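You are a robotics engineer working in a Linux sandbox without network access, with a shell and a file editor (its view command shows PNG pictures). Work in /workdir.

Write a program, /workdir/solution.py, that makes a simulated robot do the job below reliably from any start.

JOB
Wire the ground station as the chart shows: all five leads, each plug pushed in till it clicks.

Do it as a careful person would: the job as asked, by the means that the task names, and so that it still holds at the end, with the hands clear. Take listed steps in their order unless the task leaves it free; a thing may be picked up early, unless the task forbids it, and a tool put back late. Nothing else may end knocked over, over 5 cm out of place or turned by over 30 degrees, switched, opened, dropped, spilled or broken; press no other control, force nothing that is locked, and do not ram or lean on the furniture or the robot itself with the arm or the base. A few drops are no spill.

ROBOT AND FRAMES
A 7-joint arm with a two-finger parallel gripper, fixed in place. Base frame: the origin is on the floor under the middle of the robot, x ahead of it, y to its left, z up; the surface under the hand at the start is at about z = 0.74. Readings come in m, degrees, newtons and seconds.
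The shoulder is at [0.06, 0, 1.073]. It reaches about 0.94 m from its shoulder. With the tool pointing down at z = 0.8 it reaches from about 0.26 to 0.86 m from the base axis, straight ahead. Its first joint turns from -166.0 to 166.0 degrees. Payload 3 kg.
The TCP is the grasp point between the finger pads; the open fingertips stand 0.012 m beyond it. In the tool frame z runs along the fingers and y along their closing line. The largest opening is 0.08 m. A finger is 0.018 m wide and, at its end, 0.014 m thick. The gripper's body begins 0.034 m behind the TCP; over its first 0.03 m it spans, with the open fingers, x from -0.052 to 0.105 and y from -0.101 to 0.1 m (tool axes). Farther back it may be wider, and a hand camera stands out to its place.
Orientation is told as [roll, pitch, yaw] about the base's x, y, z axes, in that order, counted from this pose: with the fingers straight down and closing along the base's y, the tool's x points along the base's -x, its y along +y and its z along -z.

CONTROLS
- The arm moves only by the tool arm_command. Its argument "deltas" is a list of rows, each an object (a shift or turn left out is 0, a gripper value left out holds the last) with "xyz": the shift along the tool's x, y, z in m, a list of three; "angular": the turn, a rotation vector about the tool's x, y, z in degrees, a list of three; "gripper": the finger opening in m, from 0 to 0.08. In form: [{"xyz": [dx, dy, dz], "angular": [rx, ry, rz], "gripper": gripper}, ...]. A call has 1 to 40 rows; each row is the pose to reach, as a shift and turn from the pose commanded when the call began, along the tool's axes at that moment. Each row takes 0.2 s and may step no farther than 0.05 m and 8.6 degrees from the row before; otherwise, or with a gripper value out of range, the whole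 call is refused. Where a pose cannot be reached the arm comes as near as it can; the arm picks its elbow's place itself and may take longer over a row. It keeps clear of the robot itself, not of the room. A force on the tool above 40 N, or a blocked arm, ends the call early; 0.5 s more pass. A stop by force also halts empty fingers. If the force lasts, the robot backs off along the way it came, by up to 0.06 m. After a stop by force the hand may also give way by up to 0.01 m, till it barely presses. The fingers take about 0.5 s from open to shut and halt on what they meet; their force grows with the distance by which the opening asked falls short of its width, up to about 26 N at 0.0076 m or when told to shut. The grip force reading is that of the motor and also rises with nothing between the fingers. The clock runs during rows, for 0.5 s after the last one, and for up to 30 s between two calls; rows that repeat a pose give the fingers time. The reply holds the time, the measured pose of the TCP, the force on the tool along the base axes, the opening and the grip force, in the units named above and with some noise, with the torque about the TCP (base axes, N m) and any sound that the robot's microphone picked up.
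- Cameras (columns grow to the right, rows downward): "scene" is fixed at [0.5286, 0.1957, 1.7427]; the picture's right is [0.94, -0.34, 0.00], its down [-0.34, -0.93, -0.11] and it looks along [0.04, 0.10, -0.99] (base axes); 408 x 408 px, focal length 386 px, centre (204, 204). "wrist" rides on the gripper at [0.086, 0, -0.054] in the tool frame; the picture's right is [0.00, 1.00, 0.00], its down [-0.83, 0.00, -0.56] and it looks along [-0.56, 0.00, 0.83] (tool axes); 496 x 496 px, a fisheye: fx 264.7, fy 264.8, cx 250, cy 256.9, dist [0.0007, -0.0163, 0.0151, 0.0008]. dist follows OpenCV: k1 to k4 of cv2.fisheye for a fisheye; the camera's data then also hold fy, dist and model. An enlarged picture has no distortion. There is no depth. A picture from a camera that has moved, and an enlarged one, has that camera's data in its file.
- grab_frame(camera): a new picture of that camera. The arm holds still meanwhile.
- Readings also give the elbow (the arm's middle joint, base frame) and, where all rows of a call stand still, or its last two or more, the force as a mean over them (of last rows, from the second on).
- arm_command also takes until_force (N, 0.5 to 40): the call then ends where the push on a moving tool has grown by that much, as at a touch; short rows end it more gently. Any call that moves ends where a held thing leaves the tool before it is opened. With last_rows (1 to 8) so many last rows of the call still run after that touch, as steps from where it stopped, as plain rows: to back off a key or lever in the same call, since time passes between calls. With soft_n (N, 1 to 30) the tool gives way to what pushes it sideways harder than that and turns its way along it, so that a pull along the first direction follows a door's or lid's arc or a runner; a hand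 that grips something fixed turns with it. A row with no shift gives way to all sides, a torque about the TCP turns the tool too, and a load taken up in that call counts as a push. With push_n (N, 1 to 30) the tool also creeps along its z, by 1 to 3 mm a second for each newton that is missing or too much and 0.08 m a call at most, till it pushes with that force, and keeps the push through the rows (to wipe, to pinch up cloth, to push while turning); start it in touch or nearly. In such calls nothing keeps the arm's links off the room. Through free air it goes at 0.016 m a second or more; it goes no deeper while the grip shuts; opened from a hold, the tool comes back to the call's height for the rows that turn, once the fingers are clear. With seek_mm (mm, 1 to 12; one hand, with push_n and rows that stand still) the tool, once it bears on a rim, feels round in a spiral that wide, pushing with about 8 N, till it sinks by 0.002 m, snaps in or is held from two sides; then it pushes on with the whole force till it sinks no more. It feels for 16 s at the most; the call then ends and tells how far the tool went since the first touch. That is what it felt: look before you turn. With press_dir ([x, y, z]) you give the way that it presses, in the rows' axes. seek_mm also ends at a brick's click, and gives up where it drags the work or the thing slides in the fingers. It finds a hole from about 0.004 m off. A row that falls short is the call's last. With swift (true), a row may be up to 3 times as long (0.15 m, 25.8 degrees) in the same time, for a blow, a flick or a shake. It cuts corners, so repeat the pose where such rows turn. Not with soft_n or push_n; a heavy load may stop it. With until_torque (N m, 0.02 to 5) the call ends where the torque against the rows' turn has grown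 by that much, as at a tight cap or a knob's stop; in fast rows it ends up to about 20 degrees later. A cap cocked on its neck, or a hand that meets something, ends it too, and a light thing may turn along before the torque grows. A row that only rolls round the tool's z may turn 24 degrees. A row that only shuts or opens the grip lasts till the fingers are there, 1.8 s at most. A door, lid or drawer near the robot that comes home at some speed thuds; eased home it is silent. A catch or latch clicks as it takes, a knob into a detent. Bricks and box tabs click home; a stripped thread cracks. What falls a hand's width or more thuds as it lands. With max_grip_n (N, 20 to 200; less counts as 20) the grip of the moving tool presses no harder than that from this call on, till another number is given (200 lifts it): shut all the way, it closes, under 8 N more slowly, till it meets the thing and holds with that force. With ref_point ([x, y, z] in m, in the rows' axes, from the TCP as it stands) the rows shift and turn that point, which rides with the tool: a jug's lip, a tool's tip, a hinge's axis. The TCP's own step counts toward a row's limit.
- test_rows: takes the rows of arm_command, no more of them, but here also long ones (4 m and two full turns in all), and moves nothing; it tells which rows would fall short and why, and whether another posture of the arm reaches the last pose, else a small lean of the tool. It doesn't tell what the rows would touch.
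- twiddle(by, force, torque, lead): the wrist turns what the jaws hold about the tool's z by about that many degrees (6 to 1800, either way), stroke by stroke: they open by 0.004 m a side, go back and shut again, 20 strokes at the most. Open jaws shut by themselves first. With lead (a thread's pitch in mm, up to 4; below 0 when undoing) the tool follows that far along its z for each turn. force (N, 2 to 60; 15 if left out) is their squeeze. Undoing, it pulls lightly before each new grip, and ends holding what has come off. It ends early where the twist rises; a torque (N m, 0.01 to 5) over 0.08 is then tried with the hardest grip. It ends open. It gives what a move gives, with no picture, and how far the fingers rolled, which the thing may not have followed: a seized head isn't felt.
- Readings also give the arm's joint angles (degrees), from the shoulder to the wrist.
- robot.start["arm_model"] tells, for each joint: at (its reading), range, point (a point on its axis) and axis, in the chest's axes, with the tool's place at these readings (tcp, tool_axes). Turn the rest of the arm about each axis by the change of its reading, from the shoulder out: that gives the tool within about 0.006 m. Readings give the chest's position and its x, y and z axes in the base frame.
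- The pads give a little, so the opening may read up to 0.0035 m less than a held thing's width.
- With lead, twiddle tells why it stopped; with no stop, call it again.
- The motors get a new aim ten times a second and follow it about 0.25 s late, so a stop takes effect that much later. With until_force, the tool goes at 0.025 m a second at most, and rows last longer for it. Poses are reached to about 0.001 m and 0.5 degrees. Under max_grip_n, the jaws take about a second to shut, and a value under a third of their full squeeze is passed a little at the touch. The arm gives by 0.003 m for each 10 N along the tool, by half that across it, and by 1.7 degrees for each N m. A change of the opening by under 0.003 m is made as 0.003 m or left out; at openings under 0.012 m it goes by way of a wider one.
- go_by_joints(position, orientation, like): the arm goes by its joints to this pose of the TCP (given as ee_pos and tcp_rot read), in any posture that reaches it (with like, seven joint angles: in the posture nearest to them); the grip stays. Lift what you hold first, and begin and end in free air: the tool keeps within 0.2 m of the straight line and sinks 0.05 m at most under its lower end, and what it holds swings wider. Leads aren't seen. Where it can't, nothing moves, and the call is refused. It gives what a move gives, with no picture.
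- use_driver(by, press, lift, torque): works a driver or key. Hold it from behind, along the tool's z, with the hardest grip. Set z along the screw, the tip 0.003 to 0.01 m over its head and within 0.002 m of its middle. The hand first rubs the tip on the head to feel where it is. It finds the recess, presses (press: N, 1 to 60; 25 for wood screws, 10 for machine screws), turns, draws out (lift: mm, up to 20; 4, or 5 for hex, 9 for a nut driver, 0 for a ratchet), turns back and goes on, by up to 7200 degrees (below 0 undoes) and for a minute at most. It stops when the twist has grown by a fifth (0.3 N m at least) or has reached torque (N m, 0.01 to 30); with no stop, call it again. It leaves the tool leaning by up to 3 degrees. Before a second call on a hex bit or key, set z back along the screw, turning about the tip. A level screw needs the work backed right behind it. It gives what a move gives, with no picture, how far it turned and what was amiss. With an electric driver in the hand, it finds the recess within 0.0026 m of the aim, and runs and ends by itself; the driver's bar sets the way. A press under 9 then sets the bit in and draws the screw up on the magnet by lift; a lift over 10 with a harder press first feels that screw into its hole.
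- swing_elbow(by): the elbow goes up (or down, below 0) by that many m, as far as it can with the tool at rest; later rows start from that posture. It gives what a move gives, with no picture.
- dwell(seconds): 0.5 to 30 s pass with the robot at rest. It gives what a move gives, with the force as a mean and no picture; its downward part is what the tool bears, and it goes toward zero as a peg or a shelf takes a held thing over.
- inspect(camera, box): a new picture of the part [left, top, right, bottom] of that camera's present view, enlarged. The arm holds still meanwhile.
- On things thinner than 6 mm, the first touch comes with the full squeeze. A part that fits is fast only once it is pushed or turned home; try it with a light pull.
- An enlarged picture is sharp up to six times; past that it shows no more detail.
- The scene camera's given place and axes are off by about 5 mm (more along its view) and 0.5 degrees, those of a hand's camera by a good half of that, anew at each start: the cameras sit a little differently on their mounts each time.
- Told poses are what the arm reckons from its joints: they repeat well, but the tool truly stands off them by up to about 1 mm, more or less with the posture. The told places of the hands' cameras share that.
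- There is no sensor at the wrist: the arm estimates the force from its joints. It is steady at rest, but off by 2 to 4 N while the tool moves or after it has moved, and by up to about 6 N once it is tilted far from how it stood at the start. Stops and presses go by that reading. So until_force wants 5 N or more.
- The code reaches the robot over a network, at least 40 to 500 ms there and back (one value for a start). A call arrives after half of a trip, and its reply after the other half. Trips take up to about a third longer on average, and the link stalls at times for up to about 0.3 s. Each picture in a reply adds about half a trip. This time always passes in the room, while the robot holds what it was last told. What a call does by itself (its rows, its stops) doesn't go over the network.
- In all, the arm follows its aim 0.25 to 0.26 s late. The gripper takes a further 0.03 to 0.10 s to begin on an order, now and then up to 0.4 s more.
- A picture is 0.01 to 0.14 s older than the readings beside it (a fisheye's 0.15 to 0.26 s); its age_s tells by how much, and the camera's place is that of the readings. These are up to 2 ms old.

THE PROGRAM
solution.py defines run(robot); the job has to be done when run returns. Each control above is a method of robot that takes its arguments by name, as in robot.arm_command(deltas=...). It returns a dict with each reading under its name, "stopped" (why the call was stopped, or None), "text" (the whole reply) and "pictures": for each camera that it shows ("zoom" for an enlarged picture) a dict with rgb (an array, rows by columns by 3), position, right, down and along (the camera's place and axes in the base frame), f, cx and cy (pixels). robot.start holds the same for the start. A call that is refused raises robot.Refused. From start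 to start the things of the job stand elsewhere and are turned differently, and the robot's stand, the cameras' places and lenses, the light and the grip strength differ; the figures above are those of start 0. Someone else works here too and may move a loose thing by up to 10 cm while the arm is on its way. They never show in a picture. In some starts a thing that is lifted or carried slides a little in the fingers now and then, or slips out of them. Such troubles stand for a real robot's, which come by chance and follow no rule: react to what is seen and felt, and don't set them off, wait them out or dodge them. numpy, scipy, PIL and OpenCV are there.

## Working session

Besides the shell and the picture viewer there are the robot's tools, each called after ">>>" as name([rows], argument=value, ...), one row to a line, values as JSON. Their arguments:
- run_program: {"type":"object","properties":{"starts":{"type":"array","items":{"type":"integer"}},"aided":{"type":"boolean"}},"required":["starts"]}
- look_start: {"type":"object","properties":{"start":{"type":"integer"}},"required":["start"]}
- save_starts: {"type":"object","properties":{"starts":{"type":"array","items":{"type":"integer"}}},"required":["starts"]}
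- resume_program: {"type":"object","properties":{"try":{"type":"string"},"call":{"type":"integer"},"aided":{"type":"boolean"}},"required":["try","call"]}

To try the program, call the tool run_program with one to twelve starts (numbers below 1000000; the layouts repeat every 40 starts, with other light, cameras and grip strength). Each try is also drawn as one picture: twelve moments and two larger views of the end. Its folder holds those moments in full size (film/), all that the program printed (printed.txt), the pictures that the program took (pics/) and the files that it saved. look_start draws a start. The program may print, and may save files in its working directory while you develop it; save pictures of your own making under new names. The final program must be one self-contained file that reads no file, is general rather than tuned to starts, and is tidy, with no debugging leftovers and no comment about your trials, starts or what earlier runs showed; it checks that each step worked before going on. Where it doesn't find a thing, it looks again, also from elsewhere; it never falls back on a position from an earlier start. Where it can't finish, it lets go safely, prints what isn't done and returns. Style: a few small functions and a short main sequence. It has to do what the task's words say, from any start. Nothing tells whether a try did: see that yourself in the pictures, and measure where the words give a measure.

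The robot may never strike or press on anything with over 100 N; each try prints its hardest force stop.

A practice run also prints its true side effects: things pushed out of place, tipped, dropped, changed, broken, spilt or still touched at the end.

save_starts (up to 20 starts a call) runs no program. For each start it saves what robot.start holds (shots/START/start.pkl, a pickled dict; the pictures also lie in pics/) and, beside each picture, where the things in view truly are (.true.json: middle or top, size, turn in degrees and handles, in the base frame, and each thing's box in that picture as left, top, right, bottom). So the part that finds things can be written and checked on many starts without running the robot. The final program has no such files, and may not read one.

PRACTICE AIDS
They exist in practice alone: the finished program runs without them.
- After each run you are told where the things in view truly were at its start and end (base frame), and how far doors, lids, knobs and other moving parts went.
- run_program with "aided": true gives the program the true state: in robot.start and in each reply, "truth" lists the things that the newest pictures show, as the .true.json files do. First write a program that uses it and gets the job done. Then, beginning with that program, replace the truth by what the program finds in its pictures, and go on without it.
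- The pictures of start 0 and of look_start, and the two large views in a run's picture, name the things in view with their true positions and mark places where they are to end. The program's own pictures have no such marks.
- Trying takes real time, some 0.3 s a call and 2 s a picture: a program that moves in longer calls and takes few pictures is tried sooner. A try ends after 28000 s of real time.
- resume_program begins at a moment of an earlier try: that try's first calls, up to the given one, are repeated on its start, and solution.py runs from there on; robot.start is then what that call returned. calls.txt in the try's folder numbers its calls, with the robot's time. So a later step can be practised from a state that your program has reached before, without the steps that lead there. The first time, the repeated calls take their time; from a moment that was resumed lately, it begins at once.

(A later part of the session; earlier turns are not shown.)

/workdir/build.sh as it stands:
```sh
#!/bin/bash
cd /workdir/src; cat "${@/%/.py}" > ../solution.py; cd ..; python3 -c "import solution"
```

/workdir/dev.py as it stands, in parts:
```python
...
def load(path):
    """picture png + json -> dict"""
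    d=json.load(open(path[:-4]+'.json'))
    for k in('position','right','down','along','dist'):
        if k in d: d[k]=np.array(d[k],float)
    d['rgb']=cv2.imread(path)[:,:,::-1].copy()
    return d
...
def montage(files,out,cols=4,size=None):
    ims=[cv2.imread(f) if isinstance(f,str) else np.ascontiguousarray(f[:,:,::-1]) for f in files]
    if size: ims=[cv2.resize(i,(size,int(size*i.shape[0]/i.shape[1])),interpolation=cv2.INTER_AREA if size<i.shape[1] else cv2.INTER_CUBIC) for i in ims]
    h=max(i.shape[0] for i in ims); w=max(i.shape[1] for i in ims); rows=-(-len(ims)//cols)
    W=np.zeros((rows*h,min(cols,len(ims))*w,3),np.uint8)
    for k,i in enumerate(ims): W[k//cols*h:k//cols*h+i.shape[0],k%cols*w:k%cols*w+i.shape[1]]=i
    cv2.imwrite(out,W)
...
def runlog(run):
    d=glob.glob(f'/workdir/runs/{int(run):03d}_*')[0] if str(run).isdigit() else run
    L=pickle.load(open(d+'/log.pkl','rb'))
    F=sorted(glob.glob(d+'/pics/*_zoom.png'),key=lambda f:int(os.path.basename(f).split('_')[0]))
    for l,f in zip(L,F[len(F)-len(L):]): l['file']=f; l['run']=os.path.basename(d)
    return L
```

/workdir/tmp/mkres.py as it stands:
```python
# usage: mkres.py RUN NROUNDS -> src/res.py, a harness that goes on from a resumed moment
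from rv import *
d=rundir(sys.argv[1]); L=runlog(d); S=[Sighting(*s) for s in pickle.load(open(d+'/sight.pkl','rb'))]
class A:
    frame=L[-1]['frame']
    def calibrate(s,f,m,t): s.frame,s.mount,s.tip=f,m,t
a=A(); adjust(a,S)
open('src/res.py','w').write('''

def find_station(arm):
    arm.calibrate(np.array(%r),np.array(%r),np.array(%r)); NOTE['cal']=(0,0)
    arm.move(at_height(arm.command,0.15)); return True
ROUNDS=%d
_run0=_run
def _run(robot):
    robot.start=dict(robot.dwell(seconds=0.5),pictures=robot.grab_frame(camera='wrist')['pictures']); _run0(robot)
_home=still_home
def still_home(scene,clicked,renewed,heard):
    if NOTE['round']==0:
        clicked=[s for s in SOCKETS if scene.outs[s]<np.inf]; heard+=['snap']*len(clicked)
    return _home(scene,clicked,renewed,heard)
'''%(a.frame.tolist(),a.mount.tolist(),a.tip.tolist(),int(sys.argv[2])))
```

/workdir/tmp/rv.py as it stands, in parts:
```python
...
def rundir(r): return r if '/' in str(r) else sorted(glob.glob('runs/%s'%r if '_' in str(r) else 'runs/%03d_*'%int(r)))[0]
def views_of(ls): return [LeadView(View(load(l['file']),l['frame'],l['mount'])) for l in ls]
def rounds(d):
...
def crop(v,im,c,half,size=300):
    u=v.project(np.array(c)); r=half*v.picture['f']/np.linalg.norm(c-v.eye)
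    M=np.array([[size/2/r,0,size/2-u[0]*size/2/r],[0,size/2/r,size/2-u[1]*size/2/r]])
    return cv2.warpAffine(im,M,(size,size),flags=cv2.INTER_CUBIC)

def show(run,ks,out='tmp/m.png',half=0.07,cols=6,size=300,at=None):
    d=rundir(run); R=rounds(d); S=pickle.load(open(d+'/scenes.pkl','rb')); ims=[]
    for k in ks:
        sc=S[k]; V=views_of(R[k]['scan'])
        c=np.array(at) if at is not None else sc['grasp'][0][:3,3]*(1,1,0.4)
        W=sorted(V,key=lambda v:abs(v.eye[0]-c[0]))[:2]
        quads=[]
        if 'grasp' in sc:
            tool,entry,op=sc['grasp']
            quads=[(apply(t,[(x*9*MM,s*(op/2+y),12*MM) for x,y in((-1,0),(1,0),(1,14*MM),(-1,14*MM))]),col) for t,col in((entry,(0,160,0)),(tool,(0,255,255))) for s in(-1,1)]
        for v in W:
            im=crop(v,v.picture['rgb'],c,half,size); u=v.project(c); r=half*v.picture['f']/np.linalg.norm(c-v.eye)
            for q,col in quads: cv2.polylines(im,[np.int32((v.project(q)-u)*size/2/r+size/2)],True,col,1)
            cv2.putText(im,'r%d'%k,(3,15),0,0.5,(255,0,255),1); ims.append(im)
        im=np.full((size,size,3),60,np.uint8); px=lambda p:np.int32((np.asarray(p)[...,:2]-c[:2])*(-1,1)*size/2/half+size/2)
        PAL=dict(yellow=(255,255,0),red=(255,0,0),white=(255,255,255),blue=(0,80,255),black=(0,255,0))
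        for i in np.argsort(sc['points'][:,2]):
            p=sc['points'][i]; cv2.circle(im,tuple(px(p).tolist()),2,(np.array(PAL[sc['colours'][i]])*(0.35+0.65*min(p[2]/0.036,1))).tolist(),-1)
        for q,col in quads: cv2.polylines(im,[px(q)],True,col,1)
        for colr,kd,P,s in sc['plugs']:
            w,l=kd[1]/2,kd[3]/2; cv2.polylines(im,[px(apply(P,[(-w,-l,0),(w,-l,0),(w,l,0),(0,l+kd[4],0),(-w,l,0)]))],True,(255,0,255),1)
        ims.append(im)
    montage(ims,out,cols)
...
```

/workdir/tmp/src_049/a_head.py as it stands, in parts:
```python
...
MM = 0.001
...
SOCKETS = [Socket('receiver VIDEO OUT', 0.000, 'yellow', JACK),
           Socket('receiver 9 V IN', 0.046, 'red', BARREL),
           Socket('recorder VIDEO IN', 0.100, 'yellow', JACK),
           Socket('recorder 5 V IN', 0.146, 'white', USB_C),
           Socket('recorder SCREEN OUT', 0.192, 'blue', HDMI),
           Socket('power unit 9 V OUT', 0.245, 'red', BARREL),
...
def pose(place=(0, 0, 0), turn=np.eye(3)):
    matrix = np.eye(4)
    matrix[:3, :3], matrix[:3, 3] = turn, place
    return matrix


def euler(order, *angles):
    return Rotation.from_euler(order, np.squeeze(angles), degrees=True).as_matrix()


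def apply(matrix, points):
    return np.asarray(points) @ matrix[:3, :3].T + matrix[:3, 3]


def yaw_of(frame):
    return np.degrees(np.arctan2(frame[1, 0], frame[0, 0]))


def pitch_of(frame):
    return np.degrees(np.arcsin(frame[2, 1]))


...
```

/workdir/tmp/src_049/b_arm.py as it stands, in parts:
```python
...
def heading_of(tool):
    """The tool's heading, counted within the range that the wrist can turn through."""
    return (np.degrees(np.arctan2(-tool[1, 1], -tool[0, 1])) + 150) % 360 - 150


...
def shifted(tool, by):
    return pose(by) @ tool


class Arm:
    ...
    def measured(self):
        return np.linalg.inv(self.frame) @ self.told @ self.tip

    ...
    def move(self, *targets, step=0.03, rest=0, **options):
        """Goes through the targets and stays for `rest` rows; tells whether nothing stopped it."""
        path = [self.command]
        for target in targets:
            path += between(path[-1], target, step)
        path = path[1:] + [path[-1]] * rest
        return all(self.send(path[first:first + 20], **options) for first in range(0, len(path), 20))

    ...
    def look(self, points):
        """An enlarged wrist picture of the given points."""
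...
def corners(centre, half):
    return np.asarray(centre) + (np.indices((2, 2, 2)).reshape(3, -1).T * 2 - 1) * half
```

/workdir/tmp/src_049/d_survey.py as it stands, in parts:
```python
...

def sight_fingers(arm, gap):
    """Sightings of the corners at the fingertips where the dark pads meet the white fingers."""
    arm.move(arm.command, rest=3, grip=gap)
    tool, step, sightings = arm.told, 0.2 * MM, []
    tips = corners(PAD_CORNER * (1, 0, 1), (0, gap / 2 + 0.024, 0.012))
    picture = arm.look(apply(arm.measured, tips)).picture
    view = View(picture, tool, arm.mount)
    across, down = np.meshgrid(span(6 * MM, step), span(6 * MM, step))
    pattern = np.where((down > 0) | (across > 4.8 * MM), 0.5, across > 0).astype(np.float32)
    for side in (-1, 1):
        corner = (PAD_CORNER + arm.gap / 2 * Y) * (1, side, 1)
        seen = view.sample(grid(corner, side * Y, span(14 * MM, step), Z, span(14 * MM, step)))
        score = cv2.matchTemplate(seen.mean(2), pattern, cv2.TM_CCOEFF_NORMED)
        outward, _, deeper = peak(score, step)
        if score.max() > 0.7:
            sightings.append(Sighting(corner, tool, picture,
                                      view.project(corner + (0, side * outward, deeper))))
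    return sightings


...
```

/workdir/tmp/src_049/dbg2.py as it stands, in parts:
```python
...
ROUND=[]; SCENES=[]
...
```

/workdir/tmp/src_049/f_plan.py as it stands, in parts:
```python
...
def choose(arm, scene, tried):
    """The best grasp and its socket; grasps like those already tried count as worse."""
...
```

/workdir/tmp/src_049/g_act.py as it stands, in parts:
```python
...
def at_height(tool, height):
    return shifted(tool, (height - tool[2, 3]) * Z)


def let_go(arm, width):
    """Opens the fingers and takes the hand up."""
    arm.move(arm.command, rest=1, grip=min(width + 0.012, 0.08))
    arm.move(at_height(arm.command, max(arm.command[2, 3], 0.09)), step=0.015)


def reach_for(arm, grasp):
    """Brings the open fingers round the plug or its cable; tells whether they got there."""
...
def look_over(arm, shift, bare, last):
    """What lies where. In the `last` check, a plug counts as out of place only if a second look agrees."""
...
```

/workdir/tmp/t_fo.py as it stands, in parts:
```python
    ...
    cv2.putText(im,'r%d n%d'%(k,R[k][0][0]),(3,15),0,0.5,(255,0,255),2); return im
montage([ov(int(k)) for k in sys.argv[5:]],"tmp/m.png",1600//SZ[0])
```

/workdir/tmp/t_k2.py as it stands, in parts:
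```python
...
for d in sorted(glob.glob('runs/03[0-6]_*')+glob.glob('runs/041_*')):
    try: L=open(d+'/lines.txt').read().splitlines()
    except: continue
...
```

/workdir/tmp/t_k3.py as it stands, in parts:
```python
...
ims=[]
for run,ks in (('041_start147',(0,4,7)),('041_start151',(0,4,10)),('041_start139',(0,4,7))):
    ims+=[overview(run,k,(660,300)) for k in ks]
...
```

>>> run_program(starts=[194,231])

```text
start 194: the program ran to its end; ended at 647 s after 463 calls; force stops 0; side effects: none; picture: runs/051_start194/film.png
truly, at the start (base frame, m): yellow lead middle [0.266, 0.518, 0.742]; yellow lead plug middle [0.323, 0.6, 0.745], turned -49.0 degrees; yellow lead plug middle [0.355, 0.564, 0.745], turned -49.0 degrees; red lead middle [0.333, 0.414, 0.744]; red lead plug middle [0.373, 0.526, 0.745], turned -27.0 degrees; red lead plug middle [0.405, 0.502, 0.745], turned -30.0 degrees; white lead middle [0.361, 0.372, 0.742]; white lead plug middle [0.44, 0.447, 0.744], turned -55.0 degrees; white lead plug middle [0.45, 0.397, 0.744], turned -53.0 degrees; blue lead middle [0.488, 0.285, 0.742]; blue lead plug middle [0.557, 0.377, 0.745], turned -42.0 degrees; blue lead plug middle [0.592, 0.344, 0.745], turned -42.0 degrees; black lead middle [0.481, 0.192, 0.742]; black lead plug middle [0.528, 0.278, 0.745], turned -42.0 degrees; black lead plug middle [0.563, 0.245, 0.745], turned -42.0 degrees
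truly, at the end (base frame, m): yellow lead middle [0.313, 0.551, 0.759]; yellow lead plug middle [0.344, 0.652, 0.776], turned -45.0 degrees; yellow lead plug middle [0.415, 0.582, 0.776], turned -45.0 degrees; red lead middle [0.372, 0.475, 0.757]; red lead plug middle [0.374, 0.617, 0.776], turned -45.0 degrees; red lead plug middle [0.515, 0.477, 0.775], turned -46.0 degrees; white lead middle [0.432, 0.431, 0.759]; white lead plug middle [0.446, 0.548, 0.776], turned -45.0 degrees; white lead plug middle [0.548, 0.445, 0.776], turned -45.0 degrees; blue lead middle [0.476, 0.373, 0.759]; blue lead plug middle [0.477, 0.514, 0.776], turned -45.0 degrees; blue lead plug middle [0.623, 0.368, 0.776], turned -45.0 degrees; black lead middle [0.556, 0.307, 0.759]; black lead plug middle [0.58, 0.412, 0.776], turned -45.0 degrees; black lead plug middle [0.66, 0.332, 0.776], turned -45.0 degrees; lithium cell middle [0.884, 0.085, 0.779], turned 135.0 degrees
r0 n38 0 yel (22,-66,6) h-3 s1.27 c0.2 a-3 | dz 0.1 F1 gap -1.2 | own 0.82 oth 0.00 sag 0.00 dep -8.3 pus -0.89 OK
r1 n69 2 yel (75,-60,5) h-25 s1.26 c0.6 a-3 m10 | dz 0.7 F1 gap -1.2 | own 0.83 oth 0.00 sag 0.00 dep -10.1 pus -2.1 OK
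r2 n102 5 red (149,-74,5) h15 s1.27 c0.2 a-3 | dz 0.1 F2 gap -1.1 | own 0.93 oth 0.00 sag 0.00 dep -6.7 pus 2.9 OK
r3 n135 1 red (110,-78,5) h31 s1.21 c2.3 a-3 e(15,-3,13) | dz 0.1 F2 gap -1.1 | bac 16.2 own 0.91 oth 0.00 sag 0.00 dep -6.7 pus 4.2 OK
r4 n169 6 whi (256,-115,6) h-8 s1.19 c0.2 p4 a-2 | dz 0.2 F2 gap -0.9 | own 0.89 oth 0.00 sag 0.00 pus -0.29 OK
r5 n200 3 whi (214,-80,7) h29 s1.12 c1.3 p7 a1 | dz 3.1 F8 gap -1.0 | own 0.92 oth 0.00 sag 0.08 pus 1.7 OK
r6 n232 4 blu (345,-56,7) h2 s1.05 c0.2 a-3 | dz -0.1 F2 gap -0.7 | own 0.99 oth 0.00 sag 0.00 pus -0.36 OK
r7 n262 8 blu (386,-54,6) h-33 s1.05 c2.0 p4 a-2 m20 l3 | dz 0.6 F2 gap -0.7 | own 0.99 oth 0.00 sag 0.00 pus -0.31 OK
r8 n293 9 bla (442,-144,4) h3 s1.10 c0.2 a-3 | dz 1.4 F2 gap -1.4 | own 0.96 oth 0.02 sag 0.00 dep -8.4 sag 0.00 dep -6.7 pus 2.4 OK
r9 n335 7 bla (350,-103,4) h54 s1.06 c2.4 a-3 m-10 e(-9,10,4) | dz 0.1 F4 gap -1.1 | own 0.62 oth 0.33 park (330,-79) --
r10 n359 7 bla (327,-79,5) h45 s1.19 c0.6 a-3 m-10 | dz 0.5 F2 gap -1.1 | own 0.92 oth 0.03 sag 0.00 dep -6.5 pus 3.0 OK
r12 n405 PRESS 9 out 1.8 pus 2.0 OK
r12 n405 PRESS 7 out 0.8 pus 0.61 OK
r12 n405 PRESS 1 out 1.8 pus -1.03 OK
r12 n405 PRESS 5 out 2.0 pus 1.17 OK
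10 of 10 plugs have clicked home.
rounds 15 cal 34 0.16 outs [1.0, 1.0, 1.0, 0.8, 0.8, 0.8, 0.2, 0.8, 0.2, 1.2] real 655

start 231: the program ran to its end; ended at 1089 s after 743 calls; force stops 0; side effects: none; picture: runs/051_start231/film.png
truly, at the start (base frame, m): yellow lead middle [0.26, 0.454, 0.747]; yellow lead plug middle [0.292, 0.547, 0.745], turned -31.0 degrees; yellow lead plug middle [0.31, 0.535, 0.745], turned -16.0 degrees; red lead middle [0.315, 0.456, 0.744]; red lead plug middle [0.389, 0.535, 0.745], turned -61.0 degrees; red lead plug middle [0.426, 0.51, 0.745], turned -56.0 degrees; white lead middle [0.285, 0.408, 0.743]; white lead plug middle [0.354, 0.481, 0.744], turned -59.0 degrees; white lead plug middle [0.383, 0.443, 0.744], turned -59.0 degrees; blue lead middle [0.428, 0.274, 0.742]; blue lead plug middle [0.488, 0.375, 0.745], turned -42.0 degrees; blue lead plug middle [0.523, 0.342, 0.745], turned -42.0 degrees; black lead middle [0.565, 0.235, 0.742]; black lead plug middle [0.597, 0.327, 0.745], turned -33.0 degrees; black lead plug middle [0.638, 0.301, 0.745], turned -33.0 degrees
truly, at the end (base frame, m): yellow lead middle [0.341, 0.54, 0.762]; yellow lead plug middle [0.344, 0.652, 0.776], turned -44.0 degrees; yellow lead plug middle [0.415, 0.582, 0.776], turned -46.0 degrees; red lead middle [0.388, 0.485, 0.771]; red lead plug middle [0.374, 0.617, 0.776], turned -46.0 degrees; red lead plug middle [0.515, 0.477, 0.776], turned -45.0 degrees; white lead middle [0.421, 0.462, 0.763]; white lead plug middle [0.446, 0.548, 0.776], turned -45.0 degrees; white lead plug middle [0.548, 0.445, 0.776], turned -45.0 degrees; blue lead middle [0.479, 0.37, 0.757]; blue lead plug middle [0.477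, 0.514, 0.776], turned -45.0 degrees; blue lead plug middle [0.623, 0.368, 0.776], turned -45.0 degrees; black lead middle [0.556, 0.308, 0.758]; black lead plug middle [0.58, 0.412, 0.775], turned -45.0 degrees; black lead plug middle [0.66, 0.332, 0.776], turned -45.0 degrees; lithium cell middle [0.884, 0.085, 0.779], turned 135.0 degrees
.94 oth 0.03 sag 0.00 dep -6.6 pus 2.6 OK
r2 n100 4 blu (297,-106,5) h3 s0.95 c0.2 a-3 | dz -0.0 F-0 gap -0.8 | own 0.96 oth 0.00 sag 0.00 pus -0.13 OK
r3 n130 8 blu (342,-99,6) h-40 s1.07 c3.0 p6 a-2 e(-16,-19,4) | dz 0.4 F0 gap -0.8 | bac 23.4 own 0.98 oth 0.00 sag 0.00 pus 0.13 OK
r4 n162 1 red (114,-63,5) h-16 s1.27 c0.2 a-3 | dz 0.1 F0 gap -1.1 | own 0.90 oth 0.00 sag 0.00 dep -6.5 pus 0.07 OK
   !! short 212 [ 0.0016 -0.0091 -0.0013]
r5 n194 5 red (161,-41,5) h-16 s1.16 c1.8 a-7 l6 | dz -0.1 F0 gap -1.1 | own 0.96 oth 0.00 sag 0.00 dep -6.7 pus 1.9 OK
r6 n227 3 whi (150,-68,5) h-14 s1.19 c0.2 a-3 | dz 0.4 F-0 gap -0.8 | own 0.89 oth 0.00 sag 0.00 pus -0.61 OK
r7 n257 6 whi (223,-56,5) h-23 s0.99 c8.5 CABLE a-50 m4 e(-14,-6,8) | dz -0.2 F3 gap -1.0 | park (159,-89) --
r8 n280 6 whi (178,-81,5) h-13 s1.14 c2.0 a-7 m-10 | dz 0.2 F-0 gap -0.7 | bac 12.9 own 0.92 oth 0.00 sag 0.00 pus -1.02 OK
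r9 n311 0 yel (24,-113,6) h48 s1.29 c6.0 p5 a1 z17 e(-19,17,0) | dz 0.9 F3 gap -1.3 | own 0.62 oth 0.02 sag 5.2 park (20,-139) --
r10 n339 0 yel (21,-144,6) h45 s1.29 c0.2 p3 a-3 | dz -0.3 F0 gap -1.3 | own 0.82 oth 0.00 sag 0.00 dep -8.4 pus -1.14 OK
r11 n372 2 yel (70,-68,6) h59 s0.92 c8.0 CABLE a-87 m-32 z20 | dz 0.5 F0 gap -0.5 | park (69,-109) --
   !! call 408 stopped in row 2: the held thing left the tool; the commanded pose is now the measured one [0.7, -0.1, -0.3]
r12 n392 2 yel (84,-71,6) h40 s0.96 c10.4 p-3 a-4 m-32 z17 e(-3,25,0) | dz 1.4 F3 gap -1.7 | own 0.75 oth 0.00 sag 0.00 dep -5.2 pus 5.3 --
r13 n427 AGAIN 2 out 5.2 sag 5.7 --
r14 n466 <pop@443> 2 yel (69,-75,8) h12 s1.01 c0.2 p-18 a-4 fla 12.6 gap -0.30 f 0.40 | dz -0.2 F-0 gap -1.0 | own 0.79 oth 0.01 sag 0.00 dep -9.0 pus 0.41 OK
r15 n503 1 red (-42,-65,5) h65 s1.26 c6.8 p-7 a-1 m32 e(-15,-1,13) | dz -0.0 F0 gap -1.3 | own 0.65 oth 0.07 sag 0.00 dep -6.7 pus -6.1 sag 0.00 dep -7.0 pus -6.0 sag 0.00 dep -6.8 pus -5.8 sag 0.00 dep -6.8 pus -5.8 sag 0.00 dep -6.9 pus -5.9 sag 0.00 dep -6.4 pus -5.8 sag 0.00 dep -6.6 pus -5.6 park (10,-139) --
r16 n604 1 red (-3,-128,6) h78 s1.28 c0.2 p8 a-2 | dz 0.7 F-0 gap -1.3 | own 0.79 oth 0.00 sag 0.00 dep -6.7 pus 2.6 OK
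r18 n650 PRESS 9 out 1.0 pus -1.3 OK
r18 n650 PRESS 7 out 1.0 pus 0.59 OK
r18 n650 PRESS 5 out 2.0 pus 0.28 OK
r18 n650 PRESS 1 out 1.8 pus -0.10 OK
r18 n650 PRESS 3 out 3.2 pus 1.6 OK
r18 n650 PRESS 6 out 5.4 pus 2.0 OK
10 of 10 plugs have clicked home.
rounds 23 cal 35 0.22 outs [1.2, 1.5, 1.2, 0.8, 0.7, 1.5, 0.3, 1.2, 1.2, 2.5] real 1215
```

```bash
cd /workdir && cat > tmp/p2c.py <<'EOF'
# picture number -> call number
import sys,glob,os
d=glob.glob('runs/'+sys.argv[1]+'*')[0]
P=sorted(int(os.path.basename(f).split('_')[0]) for f in glob.glob(d+'/pics/*_zoom.png'))
C=[int(l.split()[0]) for l in open(d+'/calls.txt') if 'inspect' in l]
print(len(P),len(C),{int(a):C[P.index(int(a))] for a in sys.argv[2:]})
EOF
python3 tmp/p2c.py 050_start194 306 334 418 828 847 1086 1849; python3 tmp/p2c.py 050_start231 412 501 549 630; cat src/xflat.py; python3 - <<'EOF'
import json
print([t for t in json.load(open('/workdir/shots/0/pics/000_scene.true.json'))['things'] if 'white' in t['name']])
EOF
sed -n 1,400p src/g_act.py | grep -n "report"
```

```text
440 440 {306: 271, 334: 297, 418: 377, 828: 775, 847: 794, 1086: 1028, 1849: 1781}
278 278 {412: 371, 501: 456, 549: 503, 630: 581}

PROBES=PROBES[:3]; ROUNDS=2
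[{'name': 'white lead', 'centre': [0.477, 0.303, 0.742], 'corners': [[0.429, 0.26, 0.742], [0.553, 0.32, 0.744], [0.534, 0.363, 0.744], [0.417, 0.286, 0.742]], 'top_z': 0.744, 'box': [152, 190, 197, 242]}, {'name': 'white lead plug', 'centre': [0.551, 0.374, 0.744], 'size': [0.013, 0.008, 0.038], 'yaw': -59.0, 'tilt': 90, 'foot_top_z': [0.74, 0.748], 'box': [184, 178, 195, 191]}, {'name': 'white lead plug', 'centre': [0.573, 0.331, 0.744], 'size': [0.017, 0.009, 0.044], 'yaw': -61.0, 'tilt': 90, 'foot_top_z': [0.74, 0.749], 'box': [197, 189, 210, 204]}]
54:        report(flat=arm.measured[2, 3] / MM, gap=(arm.gap - plug.kind.width) / MM, f=arm.reading['wrist_force'][2])
88:        report(back=far / MM)
104:    report(own=own, other=max(shares.values()))
114:    report(sag=np.nansum(own.min(1)) * step / MM)
121:    report(pushed=(arm.measured - home)[1, 3] / MM)
135:        report(depth=(arm.measured - home)[1, 3] / MM)
173:        report(lift=1)
```

```bash
cd /workdir && ./py tmp/mkres.py 051_start194 1 && cp src/res.py src/res194.py && ./py tmp/mkres.py 051_start231 1 && cp src/res.py src/res231.py && cat > src/xroll.py <<'EOF'

def peek(arm, plug, tag):
    v = arm.look(apply(plug.pose, corners((0, 0, -0.004), (0.02, 0.028, 0.012))))
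    print(tag, 'gap %.1f' % (arm.gap * 1e3), 'F', arm.reading['wrist_force'], 'ff', arm.reading['finger_force'], 'z %.1f' % (arm.measured[2, 3] * 1e3))


def wire(arm, clicked):
    scene = look_over(arm, 0, None, False)
    print([(p.colour, (p.pose[:3, 3] * 1e3).round(1), round(yaw_of(p.pose)), round(pitch_of(p.pose)), round(p.score, 2)) for p in scene.plugs])
    grasp, socket = choose(arm, scene, [])
    print(ROUND)
    plug = grasp.plug
    reach_for(arm, grasp)
    peek(arm, plug, 'open')
    low = arm.command
    side = euler('z', heading_of(low)) @ X
    for grip, drag in ((11.5, 0), (11.5, 12), (13, 12)):
        arm.move(at_height(low, low[2, 3] + 3.3 * MM), rest=1)
        arm.move(arm.command, grip=grip * MM, rest=1)
        peek(arm, plug, 'light')
        arm.move(shifted(low, -4 * MM * Z + drag * MM * side), step=0.001, until_force=20)
        peek(arm, plug._replace(pose=shifted(plug.pose, drag * MM * side)), 'pressed')
        arm.move(at_height(arm.command, arm.measured[2, 3]))
        arm.move(arm.command, grip=0)
        peek(arm, plug._replace(pose=shifted(plug.pose, drag * MM * side)), 'shut')
        arm.move(low, step=0.003)
        arm.move(arm.command, grip=0.022, rest=2)
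        peek(arm, plug, 'released')
    let_go(arm, 0.013)
EOF
./build.sh a_head b_arm c_station d_survey e_leads f_plan g_act dbg dbg2 verbose res194 xroll; cat > tmp/last.py <<'EOF'
# montage of the last run's close-up pictures
import sys,glob,json,os,numpy as np,cv2
from dev import *
d=sorted(glob.glob('runs/*'))[-1] if len(sys.argv)<2 or sys.argv[1]=='-' else glob.glob('runs/'+sys.argv[1]+'*')[0]
L=[l for l in runlog(d) if l['tag'] not in ('scan','survey','sight_fingers')]
S=int(sys.argv[2]) if len(sys.argv)>2 else 200
ims=[]
for l in L:
    im=cv2.resize(load(l['file'])['rgb'],(S,S),interpolation=cv2.INTER_AREA); cv2.putText(im,'%d %s'%(l['n'],l['tag'][:8]),(3,14),0,0.45,(255,0,255),1); ims.append(im)
montage(ims,'tmp/m.png',1600//S); print(d,len(ims))
EOF
```

```text
(no output)
```

>>> resume_program(try="050_start194", call=773)

```text
start 194: the program ran to its end; ended at 1153 s after 56 calls; force stops 0; side effects: none; picture: runs/052_start194/film.png
truly, at the start (base frame, m): yellow lead middle [0.266, 0.518, 0.742]; yellow lead plug middle [0.323, 0.6, 0.745], turned -49.0 degrees; yellow lead plug middle [0.355, 0.564, 0.745], turned -49.0 degrees; red lead middle [0.333, 0.414, 0.744]; red lead plug middle [0.373, 0.526, 0.745], turned -27.0 degrees; red lead plug middle [0.405, 0.502, 0.745], turned -30.0 degrees; white lead middle [0.361, 0.372, 0.742]; white lead plug middle [0.44, 0.447, 0.744], turned -55.0 degrees; white lead plug middle [0.45, 0.397, 0.744], turned -53.0 degrees; blue lead middle [0.488, 0.285, 0.742]; blue lead plug middle [0.557, 0.377, 0.745], turned -42.0 degrees; blue lead plug middle [0.592, 0.344, 0.745], turned -42.0 degrees; black lead middle [0.481, 0.192, 0.742]; black lead plug middle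 [0.528, 0.278, 0.745], turned -42.0 degrees; black lead plug middle [0.563, 0.245, 0.745], turned -42.0 degrees
truly, at the end (base frame, m): yellow lead middle [0.312, 0.552, 0.759]; yellow lead plug middle [0.344, 0.652, 0.776], turned -45.0 degrees; yellow lead plug middle [0.415, 0.582, 0.776], turned -45.0 degrees; red lead middle [0.369, 0.477, 0.758]; red lead plug middle [0.374, 0.617, 0.776], turned -44.0 degrees; red lead plug middle [0.515, 0.477, 0.776], turned -47.0 degrees; white lead middle [0.434, 0.352, 0.754]; white lead plug middle [0.329, 0.391, 0.747], turned -7.0 degrees; white lead plug middle [0.549, 0.441, 0.775], turned -35.0 degrees; blue lead middle [0.476, 0.373, 0.758]; blue lead plug middle [0.477, 0.514, 0.776], turned -44.0 degrees; blue lead plug middle [0.623, 0.368, 0.776], turned -45.0 degrees; black lead middle [0.556, 0.306, 0.764]; black lead plug middle [0.58, 0.412, 0.776], turned -45.0 degrees; black lead plug middle [0.66, 0.332, 0.776], turned -45.0 degrees
[('white', array([ 177. , -211.4,    6.2]), 34, -9, 1.16)]
['3 whi (176,-211,6) h34 s1.16 c0.2 p-9 a-4']
open gap 19.5 F [1.6, -1.4, 2.0] ff 0.1 z 13.5
light gap 14.0 F [1.6, -1.4, 0.2] ff 11.6 z 16.8
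   !! call 25 stopped in row 8: the held thing left the tool; the commanded pose is now the measured one [1.1, -2.5, 4.3]
pressed gap 10.1 F [1.1, -2.5, 4.3] ff 0.3 z 13.1
shut gap 7.5 F [1.6, -1.2, 1.8] ff 21.1 z 13.1
released gap 21.6 F [1.3, -0.8, 1.7] ff 0.1 z 13.0
light gap 14.0 F [1.6, -0.8, 0.6] ff 11.1 z 15.4
pressed gap 14.3 F [-5.6, -1.6, 13.3] ff 11.0 z 13.2
shut gap 13.8 F [-0.7, -0.6, 3.3] ff 29.1 z 13.6
released gap 21.8 F [1.9, -0.5, 1.1] ff 0.2 z 12.9
light gap 14.6 F [1.5, 0.1, -1.0] ff 5.7 z 16.5
pressed gap 14.0 F [-9.5, 0.1, 10.6] ff 6.1 z 13.1
shut gap 13.5 F [-0.4, -1.2, 0.8] ff 27.9 z 13.0
released gap 21.6 F [2.8, 0.4, 0.6] ff 0.2 z 13.0
Not done: the yellow lead is not plugged into receiver VIDEO OUT.
Not done: the red lead is not plugged into receiver 9 V IN.
Not done: the yellow lead is not plugged into recorder VIDEO IN.
Not done: the white lead is not plugged into recorder 5 V IN.
Not done: the blue lead is not plugged into recorder SCREEN OUT.
Not done: the red lead is not plugged into power unit 9 V OUT.
Not done: the white lead is not plugged into power unit 5 V OUT.
Not done: the black lead is not plugged into power unit 12 V OUT.
Not done: the blue lead is not plugged into monitor SCREEN IN.
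Not done: the black lead is not plugged into monitor 12 V IN.
0 of 10 plugs have clicked home.
rounds 0 cal 0 0.00 outs [0.8, 0.8, 0.8, inf, 0.5, 1.0, 4.5, 1.0, 0.1, 0.8] real 73
```

```bash
cd /workdir && ./py tmp/last.py - 220
```

```text
runs/052_start194 13
```

View /workdir/tmp/m.png

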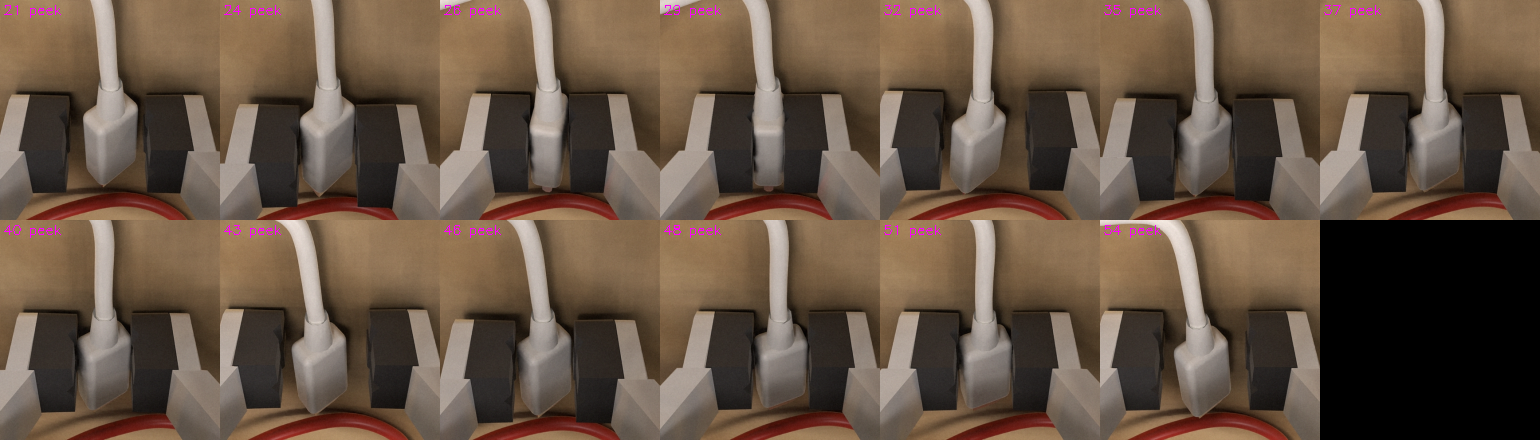

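```bash
cd /workdir && cat > src/xroll.py <<'EOF'

def peek(arm, plug, tag):
    v = arm.look(apply(plug.pose, corners((0, 0, -0.004), (0.02, 0.028, 0.012))))
    print(tag, 'gap %.1f' % (arm.gap * 1e3), 'F', arm.reading['wrist_force'], 'ff', arm.reading['finger_force'], 'z %.1f' % (arm.measured[2, 3] * 1e3))


def rolled(tool, centre, angle):
    return centre @ pose(turn=euler('y', angle)) @ np.linalg.inv(centre) @ tool


def wire(arm, clicked):
    clicked += SOCKETS
    scene = look_over(arm, 0, None, False)
    grasp, socket = choose(arm, scene, [])
    plug = grasp.plug
    reach_for(arm, grasp)
    peek(arm, plug, 'open')
    low = arm.command
    centre = pose(low[:3, 3] * (1, 1, 0) + 6 * MM * Z, euler('z', heading_of(low)))
    for angle, wait in ((60, 0), (60, 20), (85, 0), (85, 20)):
        arm.move(arm.command, grip=0)
        peek(arm, plug, 'shut')
        up = (0.095 if angle < 70 else 0.115) * Z
        arm.move(shifted(low, up), step=0.015)
        arm.move(*[shifted(rolled(low, centre, a), up) for a in np.linspace(0, angle, 12)])
        if wait: arm.robot.dwell(seconds=wait)
        arm.move(*[shifted(rolled(low, centre, a), up) for a in np.linspace(angle, 0, 12)])
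        arm.move(shifted(low, 1 * MM * Z), step=0.01)
        peek(arm, plug, 'down')
        arm.move(low, grip=0.024, rest=2)
        peek(arm, plug, 'released')
    let_go(arm, 0.013)
EOF
./build.sh a_head b_arm c_station d_survey e_leads f_plan g_act dbg dbg2 verbose res194 xroll
```

```text
(no output)
```

>>> resume_program(try="050_start194", call=773)

```text
start 194: the program ran to its end; ended at 1221 s after 63 calls; force stops 2, the hardest at 40 N; side effects: none; picture: runs/053_start194/film.png
truly, at the start (base frame, m): yellow lead middle [0.266, 0.518, 0.742]; yellow lead plug middle [0.323, 0.6, 0.745], turned -49.0 degrees; yellow lead plug middle [0.355, 0.564, 0.745], turned -49.0 degrees; red lead middle [0.333, 0.414, 0.744]; red lead plug middle [0.373, 0.526, 0.745], turned -27.0 degrees; red lead plug middle [0.405, 0.502, 0.745], turned -30.0 degrees; white lead middle [0.361, 0.372, 0.742]; white lead plug middle [0.44, 0.447, 0.744], turned -55.0 degrees; white lead plug middle [0.45, 0.397, 0.744], turned -53.0 degrees; blue lead middle [0.488, 0.285, 0.742]; blue lead plug middle [0.557, 0.377, 0.745], turned -42.0 degrees; blue lead plug middle [0.592, 0.344, 0.745], turned -42.0 degrees; black lead middle [0.481, 0.192, 0.742]; black lead plug middle [0.528, 0.278, 0.745], turned -42.0 degrees; black lead plug middle [0.563, 0.245, 0.745], turned -42.0 degrees
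truly, at the end (base frame, m): yellow lead middle [0.312, 0.552, 0.759]; yellow lead plug middle [0.344, 0.652, 0.776], turned -45.0 degrees; yellow lead plug middle [0.415, 0.582, 0.776], turned -45.0 degrees; red lead middle [0.369, 0.477, 0.758]; red lead plug middle [0.374, 0.617, 0.776], turned -44.0 degrees; red lead plug middle [0.515, 0.477, 0.776], turned -47.0 degrees; white lead middle [0.429, 0.354, 0.754]; white lead plug middle [0.327, 0.387, 0.747], turned -14.0 degrees; white lead plug middle [0.549, 0.441, 0.776], turned -35.0 degrees; blue lead middle [0.476, 0.373, 0.757]; blue lead plug middle [0.477, 0.514, 0.776], turned -44.0 degrees; blue lead plug middle [0.623, 0.368, 0.776], turned -46.0 degrees; black lead middle [0.556, 0.306, 0.762]; black lead plug middle [0.58, 0.412, 0.776], turned -45.0 degrees; black lead plug middle [0.66, 0.332, 0.776], turned -45.0 degrees
open gap 19.8 F [0.4, -1.4, 5.0] ff 0.0 z 12.8
shut gap 13.8 F [-1.5, -0.8, 5.3] ff 29.0 z 12.9
down gap 13.8 F [2.9, -0.6, 0.3] ff 29.2 z 13.7
released gap 23.9 F [1.7, -0.7, 3.1] ff 0.0 z 12.8
   !! call 33 stopped in row 1: the force on the tool passed its limit at 40 N (the readings are from after the stop); the commanded pose is now the measured one [2.2, -1.5, 0.4]
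shut gap 13.5 F [2.2, -1.5, 0.4] ff 29.2 z 12.9
down gap 13.5 F [0.8, -2.2, 5.6] ff 28.8 z 12.9
released gap 23.4 F [1.7, -1.0, 4.5] ff 0.1 z 12.9
shut gap 13.3 F [2.6, -1.7, 4.5] ff 29.5 z 12.9
   !! call 48 stopped in row 12: the force on the tool passed its limit at 40 N (the readings are from after the stop); the commanded pose is now the measured one [0.9, -1.0, 0.8]
down gap 13.0 F [0.9, -1.0, 0.8] ff 29.0 z 12.9
released gap 23.9 F [1.2, -1.2, 3.0] ff 0.0 z 12.9
shut gap 13.5 F [0.3, -0.9, 3.6] ff 29.4 z 12.8
down gap 13.3 F [0.8, -1.3, 1.6] ff 28.9 z 13.1
released gap 24.2 F [0.1, -2.0, 3.8] ff 0.0 z 13.0
10 of 10 plugs have clicked home.
rounds 0 cal 0 0.00 outs [0.5, 1.0, 0.8, inf, 0.4, 1.2, 4.5, 0.5, 0.9, 2.8] real 208
```

```bash
cd /workdir && ./py tmp/last.py - 220
```

```text
runs/053_start194 13
```

View /workdir/tmp/m.png

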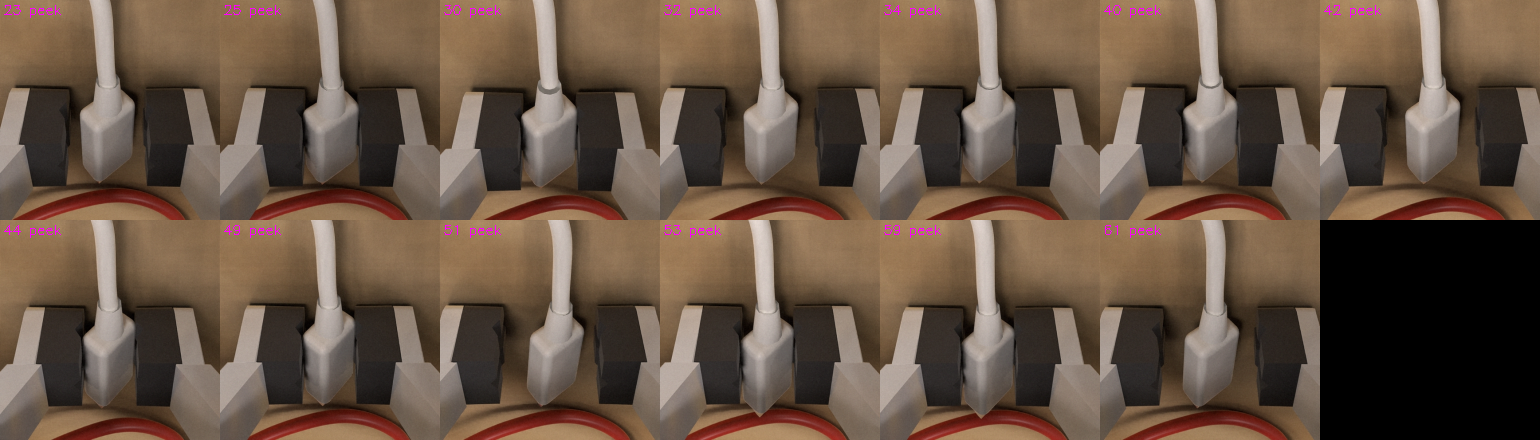

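```bash
cd /workdir && cat > tmp/t_r1.py <<'EOF'
from rv import *
ims=[]
for run in ('041_start139','025_start64'):
    d=rundir(run); R=rounds(d); S=pickle.load(open(d+'/scenes.pkl','rb'))
    print(run,len(R),len(S)); print('\n'.join(l[:130] for l in open(d+'/lines.txt').read().splitlines()[7:22]))
    ks=[k for k,s in enumerate(S) if any(p[0]=='white' for p in s['plugs']) and k>7]
    for k in ks[::max(len(ks)//12,1)][:12]:
        p=[p for p in S[k]['plugs'] if p[0]=='white'][0]; c=p[2][:3,3]
        V=views_of(R[k]['scan']); v=min(V,key=lambda v:abs(v.eye[0]-c[0]))
        im=crop(v,v.picture['rgb'],c-0.015*p[2][:3,1],0.05,260); cv2.putText(im,'r%d n%d'%(k,S[k]['n']),(3,15),0,0.5,(255,0,255),1); ims.append(im)
montage(ims,'tmp/m.png',6)
EOF
./py tmp/t_r1.py
```

```text
041_start139 61 61
r7 n265 1 red (82,-41,5) h28 s1.11 c6.8 CABLE p5 a-59 m4 | dz -0.4 F4 gap -1.6 | park (120,-99) --
r8 n288 1 red (112,-101,6) h45 s1.28 c1.3 a-7 | dz 0.4 F1 gap -1.4 | own 0.78 oth 0.00 sag 0.00 dep -7.2 pus 3.1 OK
r9 n322 6 whi (237,-22,5) h35 s1.00 c7.8 CABLE p4 a-59 m-16 | dz -0.1 F2 gap -1.4 | park (280,-69) --
r10 n345 6 whi (294,-60,6) h10 s1.12 c0.2 a-3 | dz -0.0 F1 gap -0.7 | own 0.88 oth 0.00 sag 0.00 pus 0.50 OK
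r11 n376 3 whi (200,-48,5) h22 s1.00 c9.8 CABLE p4 a-67 m-8 e(28,7,8) | dz 0.4 F1 gap -1.4 | park (210,-69) --
r12 n399 <pop, pop@388> 3 whi (208,-61,5) h29 s1.17 c0.9 a0 m-10 | dz -0.4 F2 gap -1.0 | own 0.73 oth 0.00 sag 0.02 pus 0.95 OK
r13 n432 8 blu (366,-69,9) h-40 s0.89 c2.9 p-12 a-1 m10 l6 fla 13.0 gap -0.10 f 2.9 | dz -0.5 F2 gap -0.6 | own 0.98 oth 0.00 sag 
r14 n470 4 blu (131,-51,6) h50 s0.98 c9.8 CABLE a-70 e(15,1,8) | dz -0.2 F0 gap -1.4 | park (200,-89) --
r15 n494 AGAIN 6 out 2.7 <pop@483> <pop@489> --
r16 n516 4 blu (191,-99,7) h39 s1.01 c3.3 p4 a-3 m-10 e(13,7,15) | dz -0.1 F1 gap -0.8 | own 0.98 oth 0.00 sag 0.00 pus -4.7 OK
r17 n547 AGAIN 6 out 0.8 <pop@554> sag 0.01 pus -10.9 sag 0.00 pus -10.1 sag 0.00 pus -11.5 sag 0.00 pus 3.6 --
r18 n608 6 whi (279,-80,15) h17 s0.79 c5.3 p24 a-3 m-10 e(3,-25,4) fla 12.4 gap -1.4 f 3.0 | dz -0.4 F1 gap -8.6 MISS | --
r19 n633 6 whi (280,-79,14) h4 s0.79 c2.5 p22 a-3 fla 13.3 gap -1.4 f 0.70 | dz 1.0 F1 gap -8.1 MISS | --
r20 n657 5 red (449,-66,4) h-50 s1.10 c4.4 a-3 m20 l10 | dz -0.2 F0 gap -1.2 | own 0.84 oth 0.00 <pop@664> sag 4.1 dep -5.0 pus 3.
r21 n688 <thud@677> 9 bla (128,-77,7) h16 s1.05 c2.4 p-15 a-4 e(-7,-14,15) fla 12.2 gap -0.40 f 8.1 | dz 1.2 F1 gap -1.2 | own 0.8
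025_start64 31 31
r7 n293 6 whi (191,-37,13) h21 s0.82 c3.6 p24 a1 m-20 z18 | dz 0.0 F2 gap 0.8 MISS | --
r8 n315 6 whi (185,-37,12) h18 s0.80 c6.0 CABLE p22 a-34 m-32 | dz 0.2 F2 gap -1.4 | park (219,-59) --
r9 n338 6 whi (222,-60,15) h8 s0.78 c2.9 p27 a2 z20 | dz -0.8 F1 gap 0.8 MISS | --
r10 n360 6 whi (221,-59,12) h8 s0.83 c1.8 p23 a1 z17 | dz 0.1 F2 gap 0.8 MISS | --
r11 n382 6 whi (222,-59,14) h6 s0.78 c7.9 CABLE p20 a-35 m-32 e(-14,7,8) | dz -0.1 F4 gap -1.8 | park (250,-139) --
r12 n405 6 whi (250,-103,14) h-25 s0.78 c6.1 p14 a-1 m10 z19 e(6,25,0) | dz 0.2 F1 gap 0.6 MISS | --
r13 n426 6 whi (253,-105,13) h-22 s0.80 c7.9 CABLE p22 a-34 m-32 e(-9,12,8) | dz 0.3 F2 gap -1.8 | park (239,-79) --
r14 n449 6 whi (238,-81,15) h-9 s0.80 c2.3 p26 a2 z19 | dz -0.5 F2 gap 0.8 MISS | --
r15 n470 6 whi (238,-80,14) h-8 s0.83 c6.0 CABLE p24 a-33 m-36 | dz 0.0 F3 gap -1.6 | park (190,-79) --
r16 n491 6 whi (191,-79,14) h-1 s0.87 c0.9 p26 a2 z18 | dz 0.6 F2 gap 0.8 MISS | --
r17 n511 6 whi (192,-79,12) h-3 s0.84 c2.4 p20 a-3 z16 | dz 0.5 F2 gap 0.8 MISS | --
r18 n531 6 whi (193,-78,12) h-3 s0.84 c6.0 CABLE p19 a-34 m-32 | dz -0.1 F2 gap -1.4 | park (180,-89) --
r19 n554 6 whi (189,-86,11) h-8 s0.87 c1.8 p17 a-4 | dz 0.8 F3 gap 1.0 MISS | --
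r20 n576 6 whi (190,-86,12) h-8 s0.89 c6.0 CABLE p22 a-34 m-28 | dz -0.3 F2 gap -1.6 | park (229,-99) --
r21 n597 <pop@586> 1 red (62,-46,6) h21 s1.23 c2.2 p5 a-6 m-10 l6 | dz -0.3 F3 gap -1.4 | own 0.84 oth 0.00 dep -10.9 dep -8.4 dep
```

View /workdir/tmp/m.png

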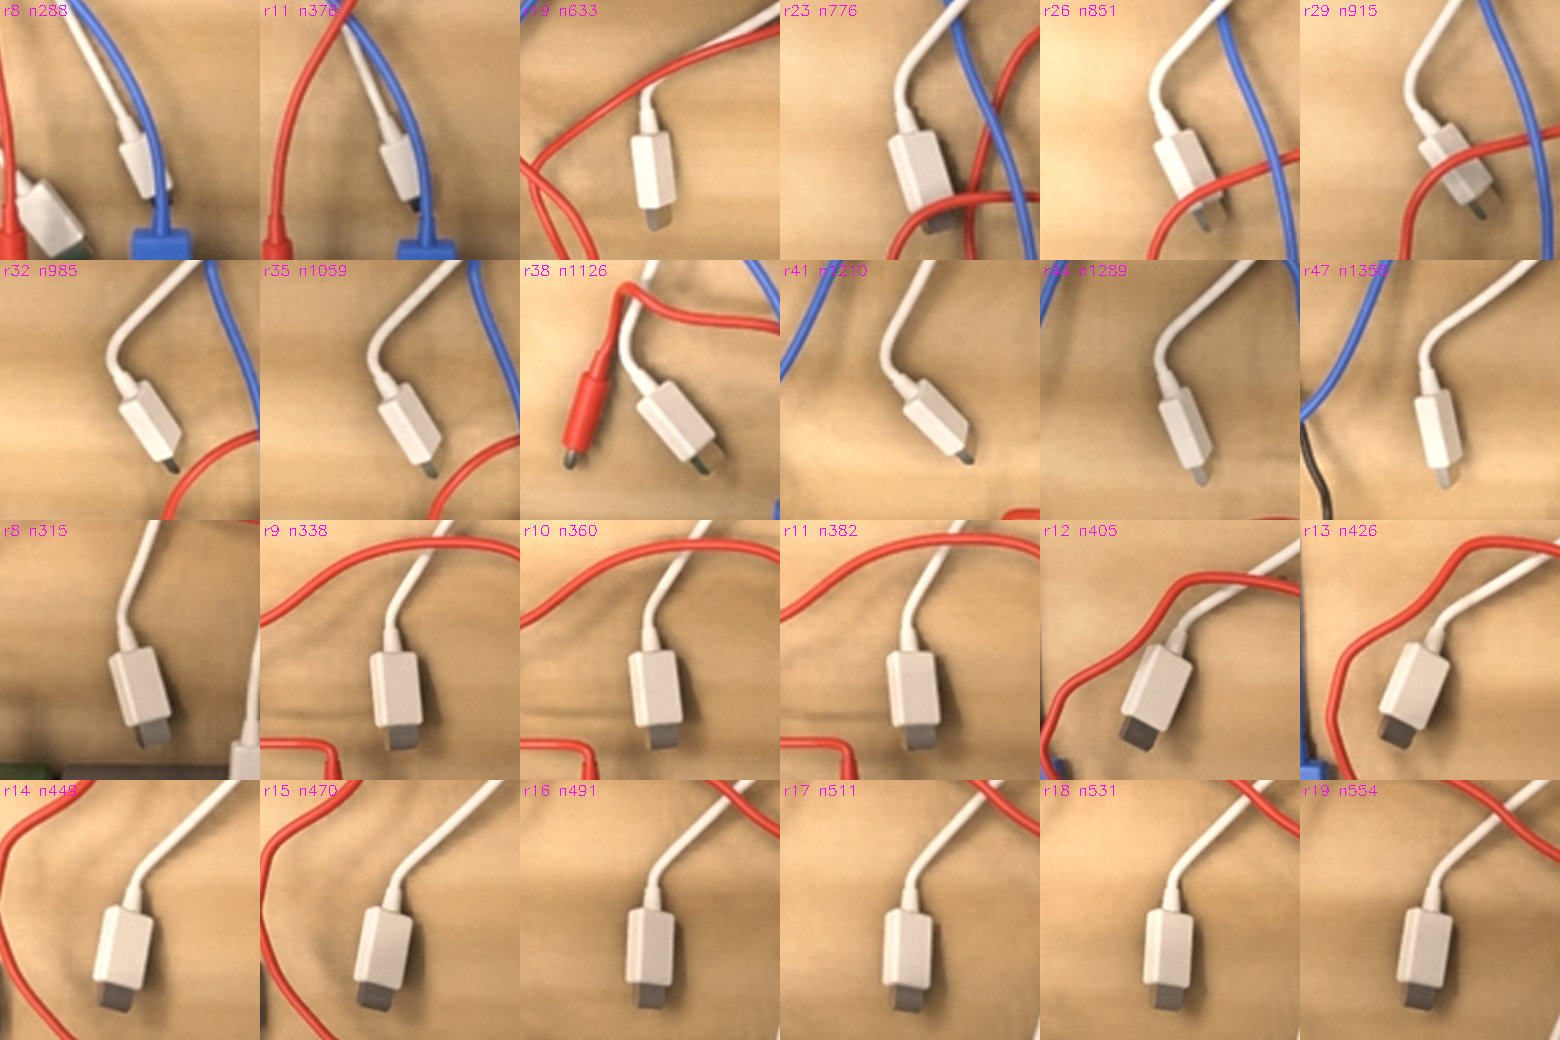

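```bash
cd /workdir && cat > src/xroll.py <<'EOF'

def peek(arm, plug, tag):
    v = arm.look(apply(plug.pose, corners((0, 0, -0.004), (0.02, 0.028, 0.012))))
    print(tag, 'gap %.1f' % (arm.gap * 1e3), 'F', arm.reading['wrist_force'], 'ff', arm.reading['finger_force'], 'z %.1f' % (arm.measured[2, 3] * 1e3))


def rolled(tool, centre, angle):
    return centre @ pose(turn=euler('y', angle)) @ np.linalg.inv(centre) @ tool


def wire(arm, clicked):
    clicked += SOCKETS
    scene = look_over(arm, 0, None, False)
    grasp, socket = choose(arm, scene, [])
    plug = grasp.plug
    reach_for(arm, grasp)
    peek(arm, plug, 'open')
    low = arm.command
    side = euler('z', heading_of(low)) @ X
    centre = pose(low[:3, 3] * (1, 1, 0) + 6.6 * MM * Z, euler('z', heading_of(low)))
    for grip, drag, up, tilt in TESTS:
        print(grip, drag, up, tilt)
        high = at_height(low, low[2, 3] + up * MM)
        arm.move(rolled(high, centre, -tilt), rest=1)
        arm.move(arm.command, grip=grip * MM, rest=1)
        peek(arm, plug, 'light')
        arm.move(shifted(high, 3 * MM * side - 1.0 * MM * Z), shifted(low, -1.5 * MM * Z + drag * MM * side), step=0.0015, until_force=20)
        peek(arm, plug._replace(pose=shifted(plug.pose, drag * MM * side)), 'pressed')
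        arm.move(at_height(arm.command, arm.measured[2, 3]))
        arm.move(arm.command, grip=0)
        peek(arm, plug._replace(pose=shifted(plug.pose, drag * MM * side)), 'shut')
        arm.move(shifted(arm.command, 3 * MM * Z), shifted(low, 3 * MM * Z), low, step=0.003)
        arm.move(arm.command, grip=0.022, rest=2)
        peek(arm, plug, 'released')
    let_go(arm, 0.013)
TESTS = [(13, 25, 3.8, 0), (13, 25, 3.8, 10), (13.5, 25, 4.5, 10), (12.2, 25, 4.5, 10)]
EOF
./build.sh a_head b_arm c_station d_survey e_leads f_plan g_act dbg dbg2 verbose res194 xroll
```

```text
(no output)
```

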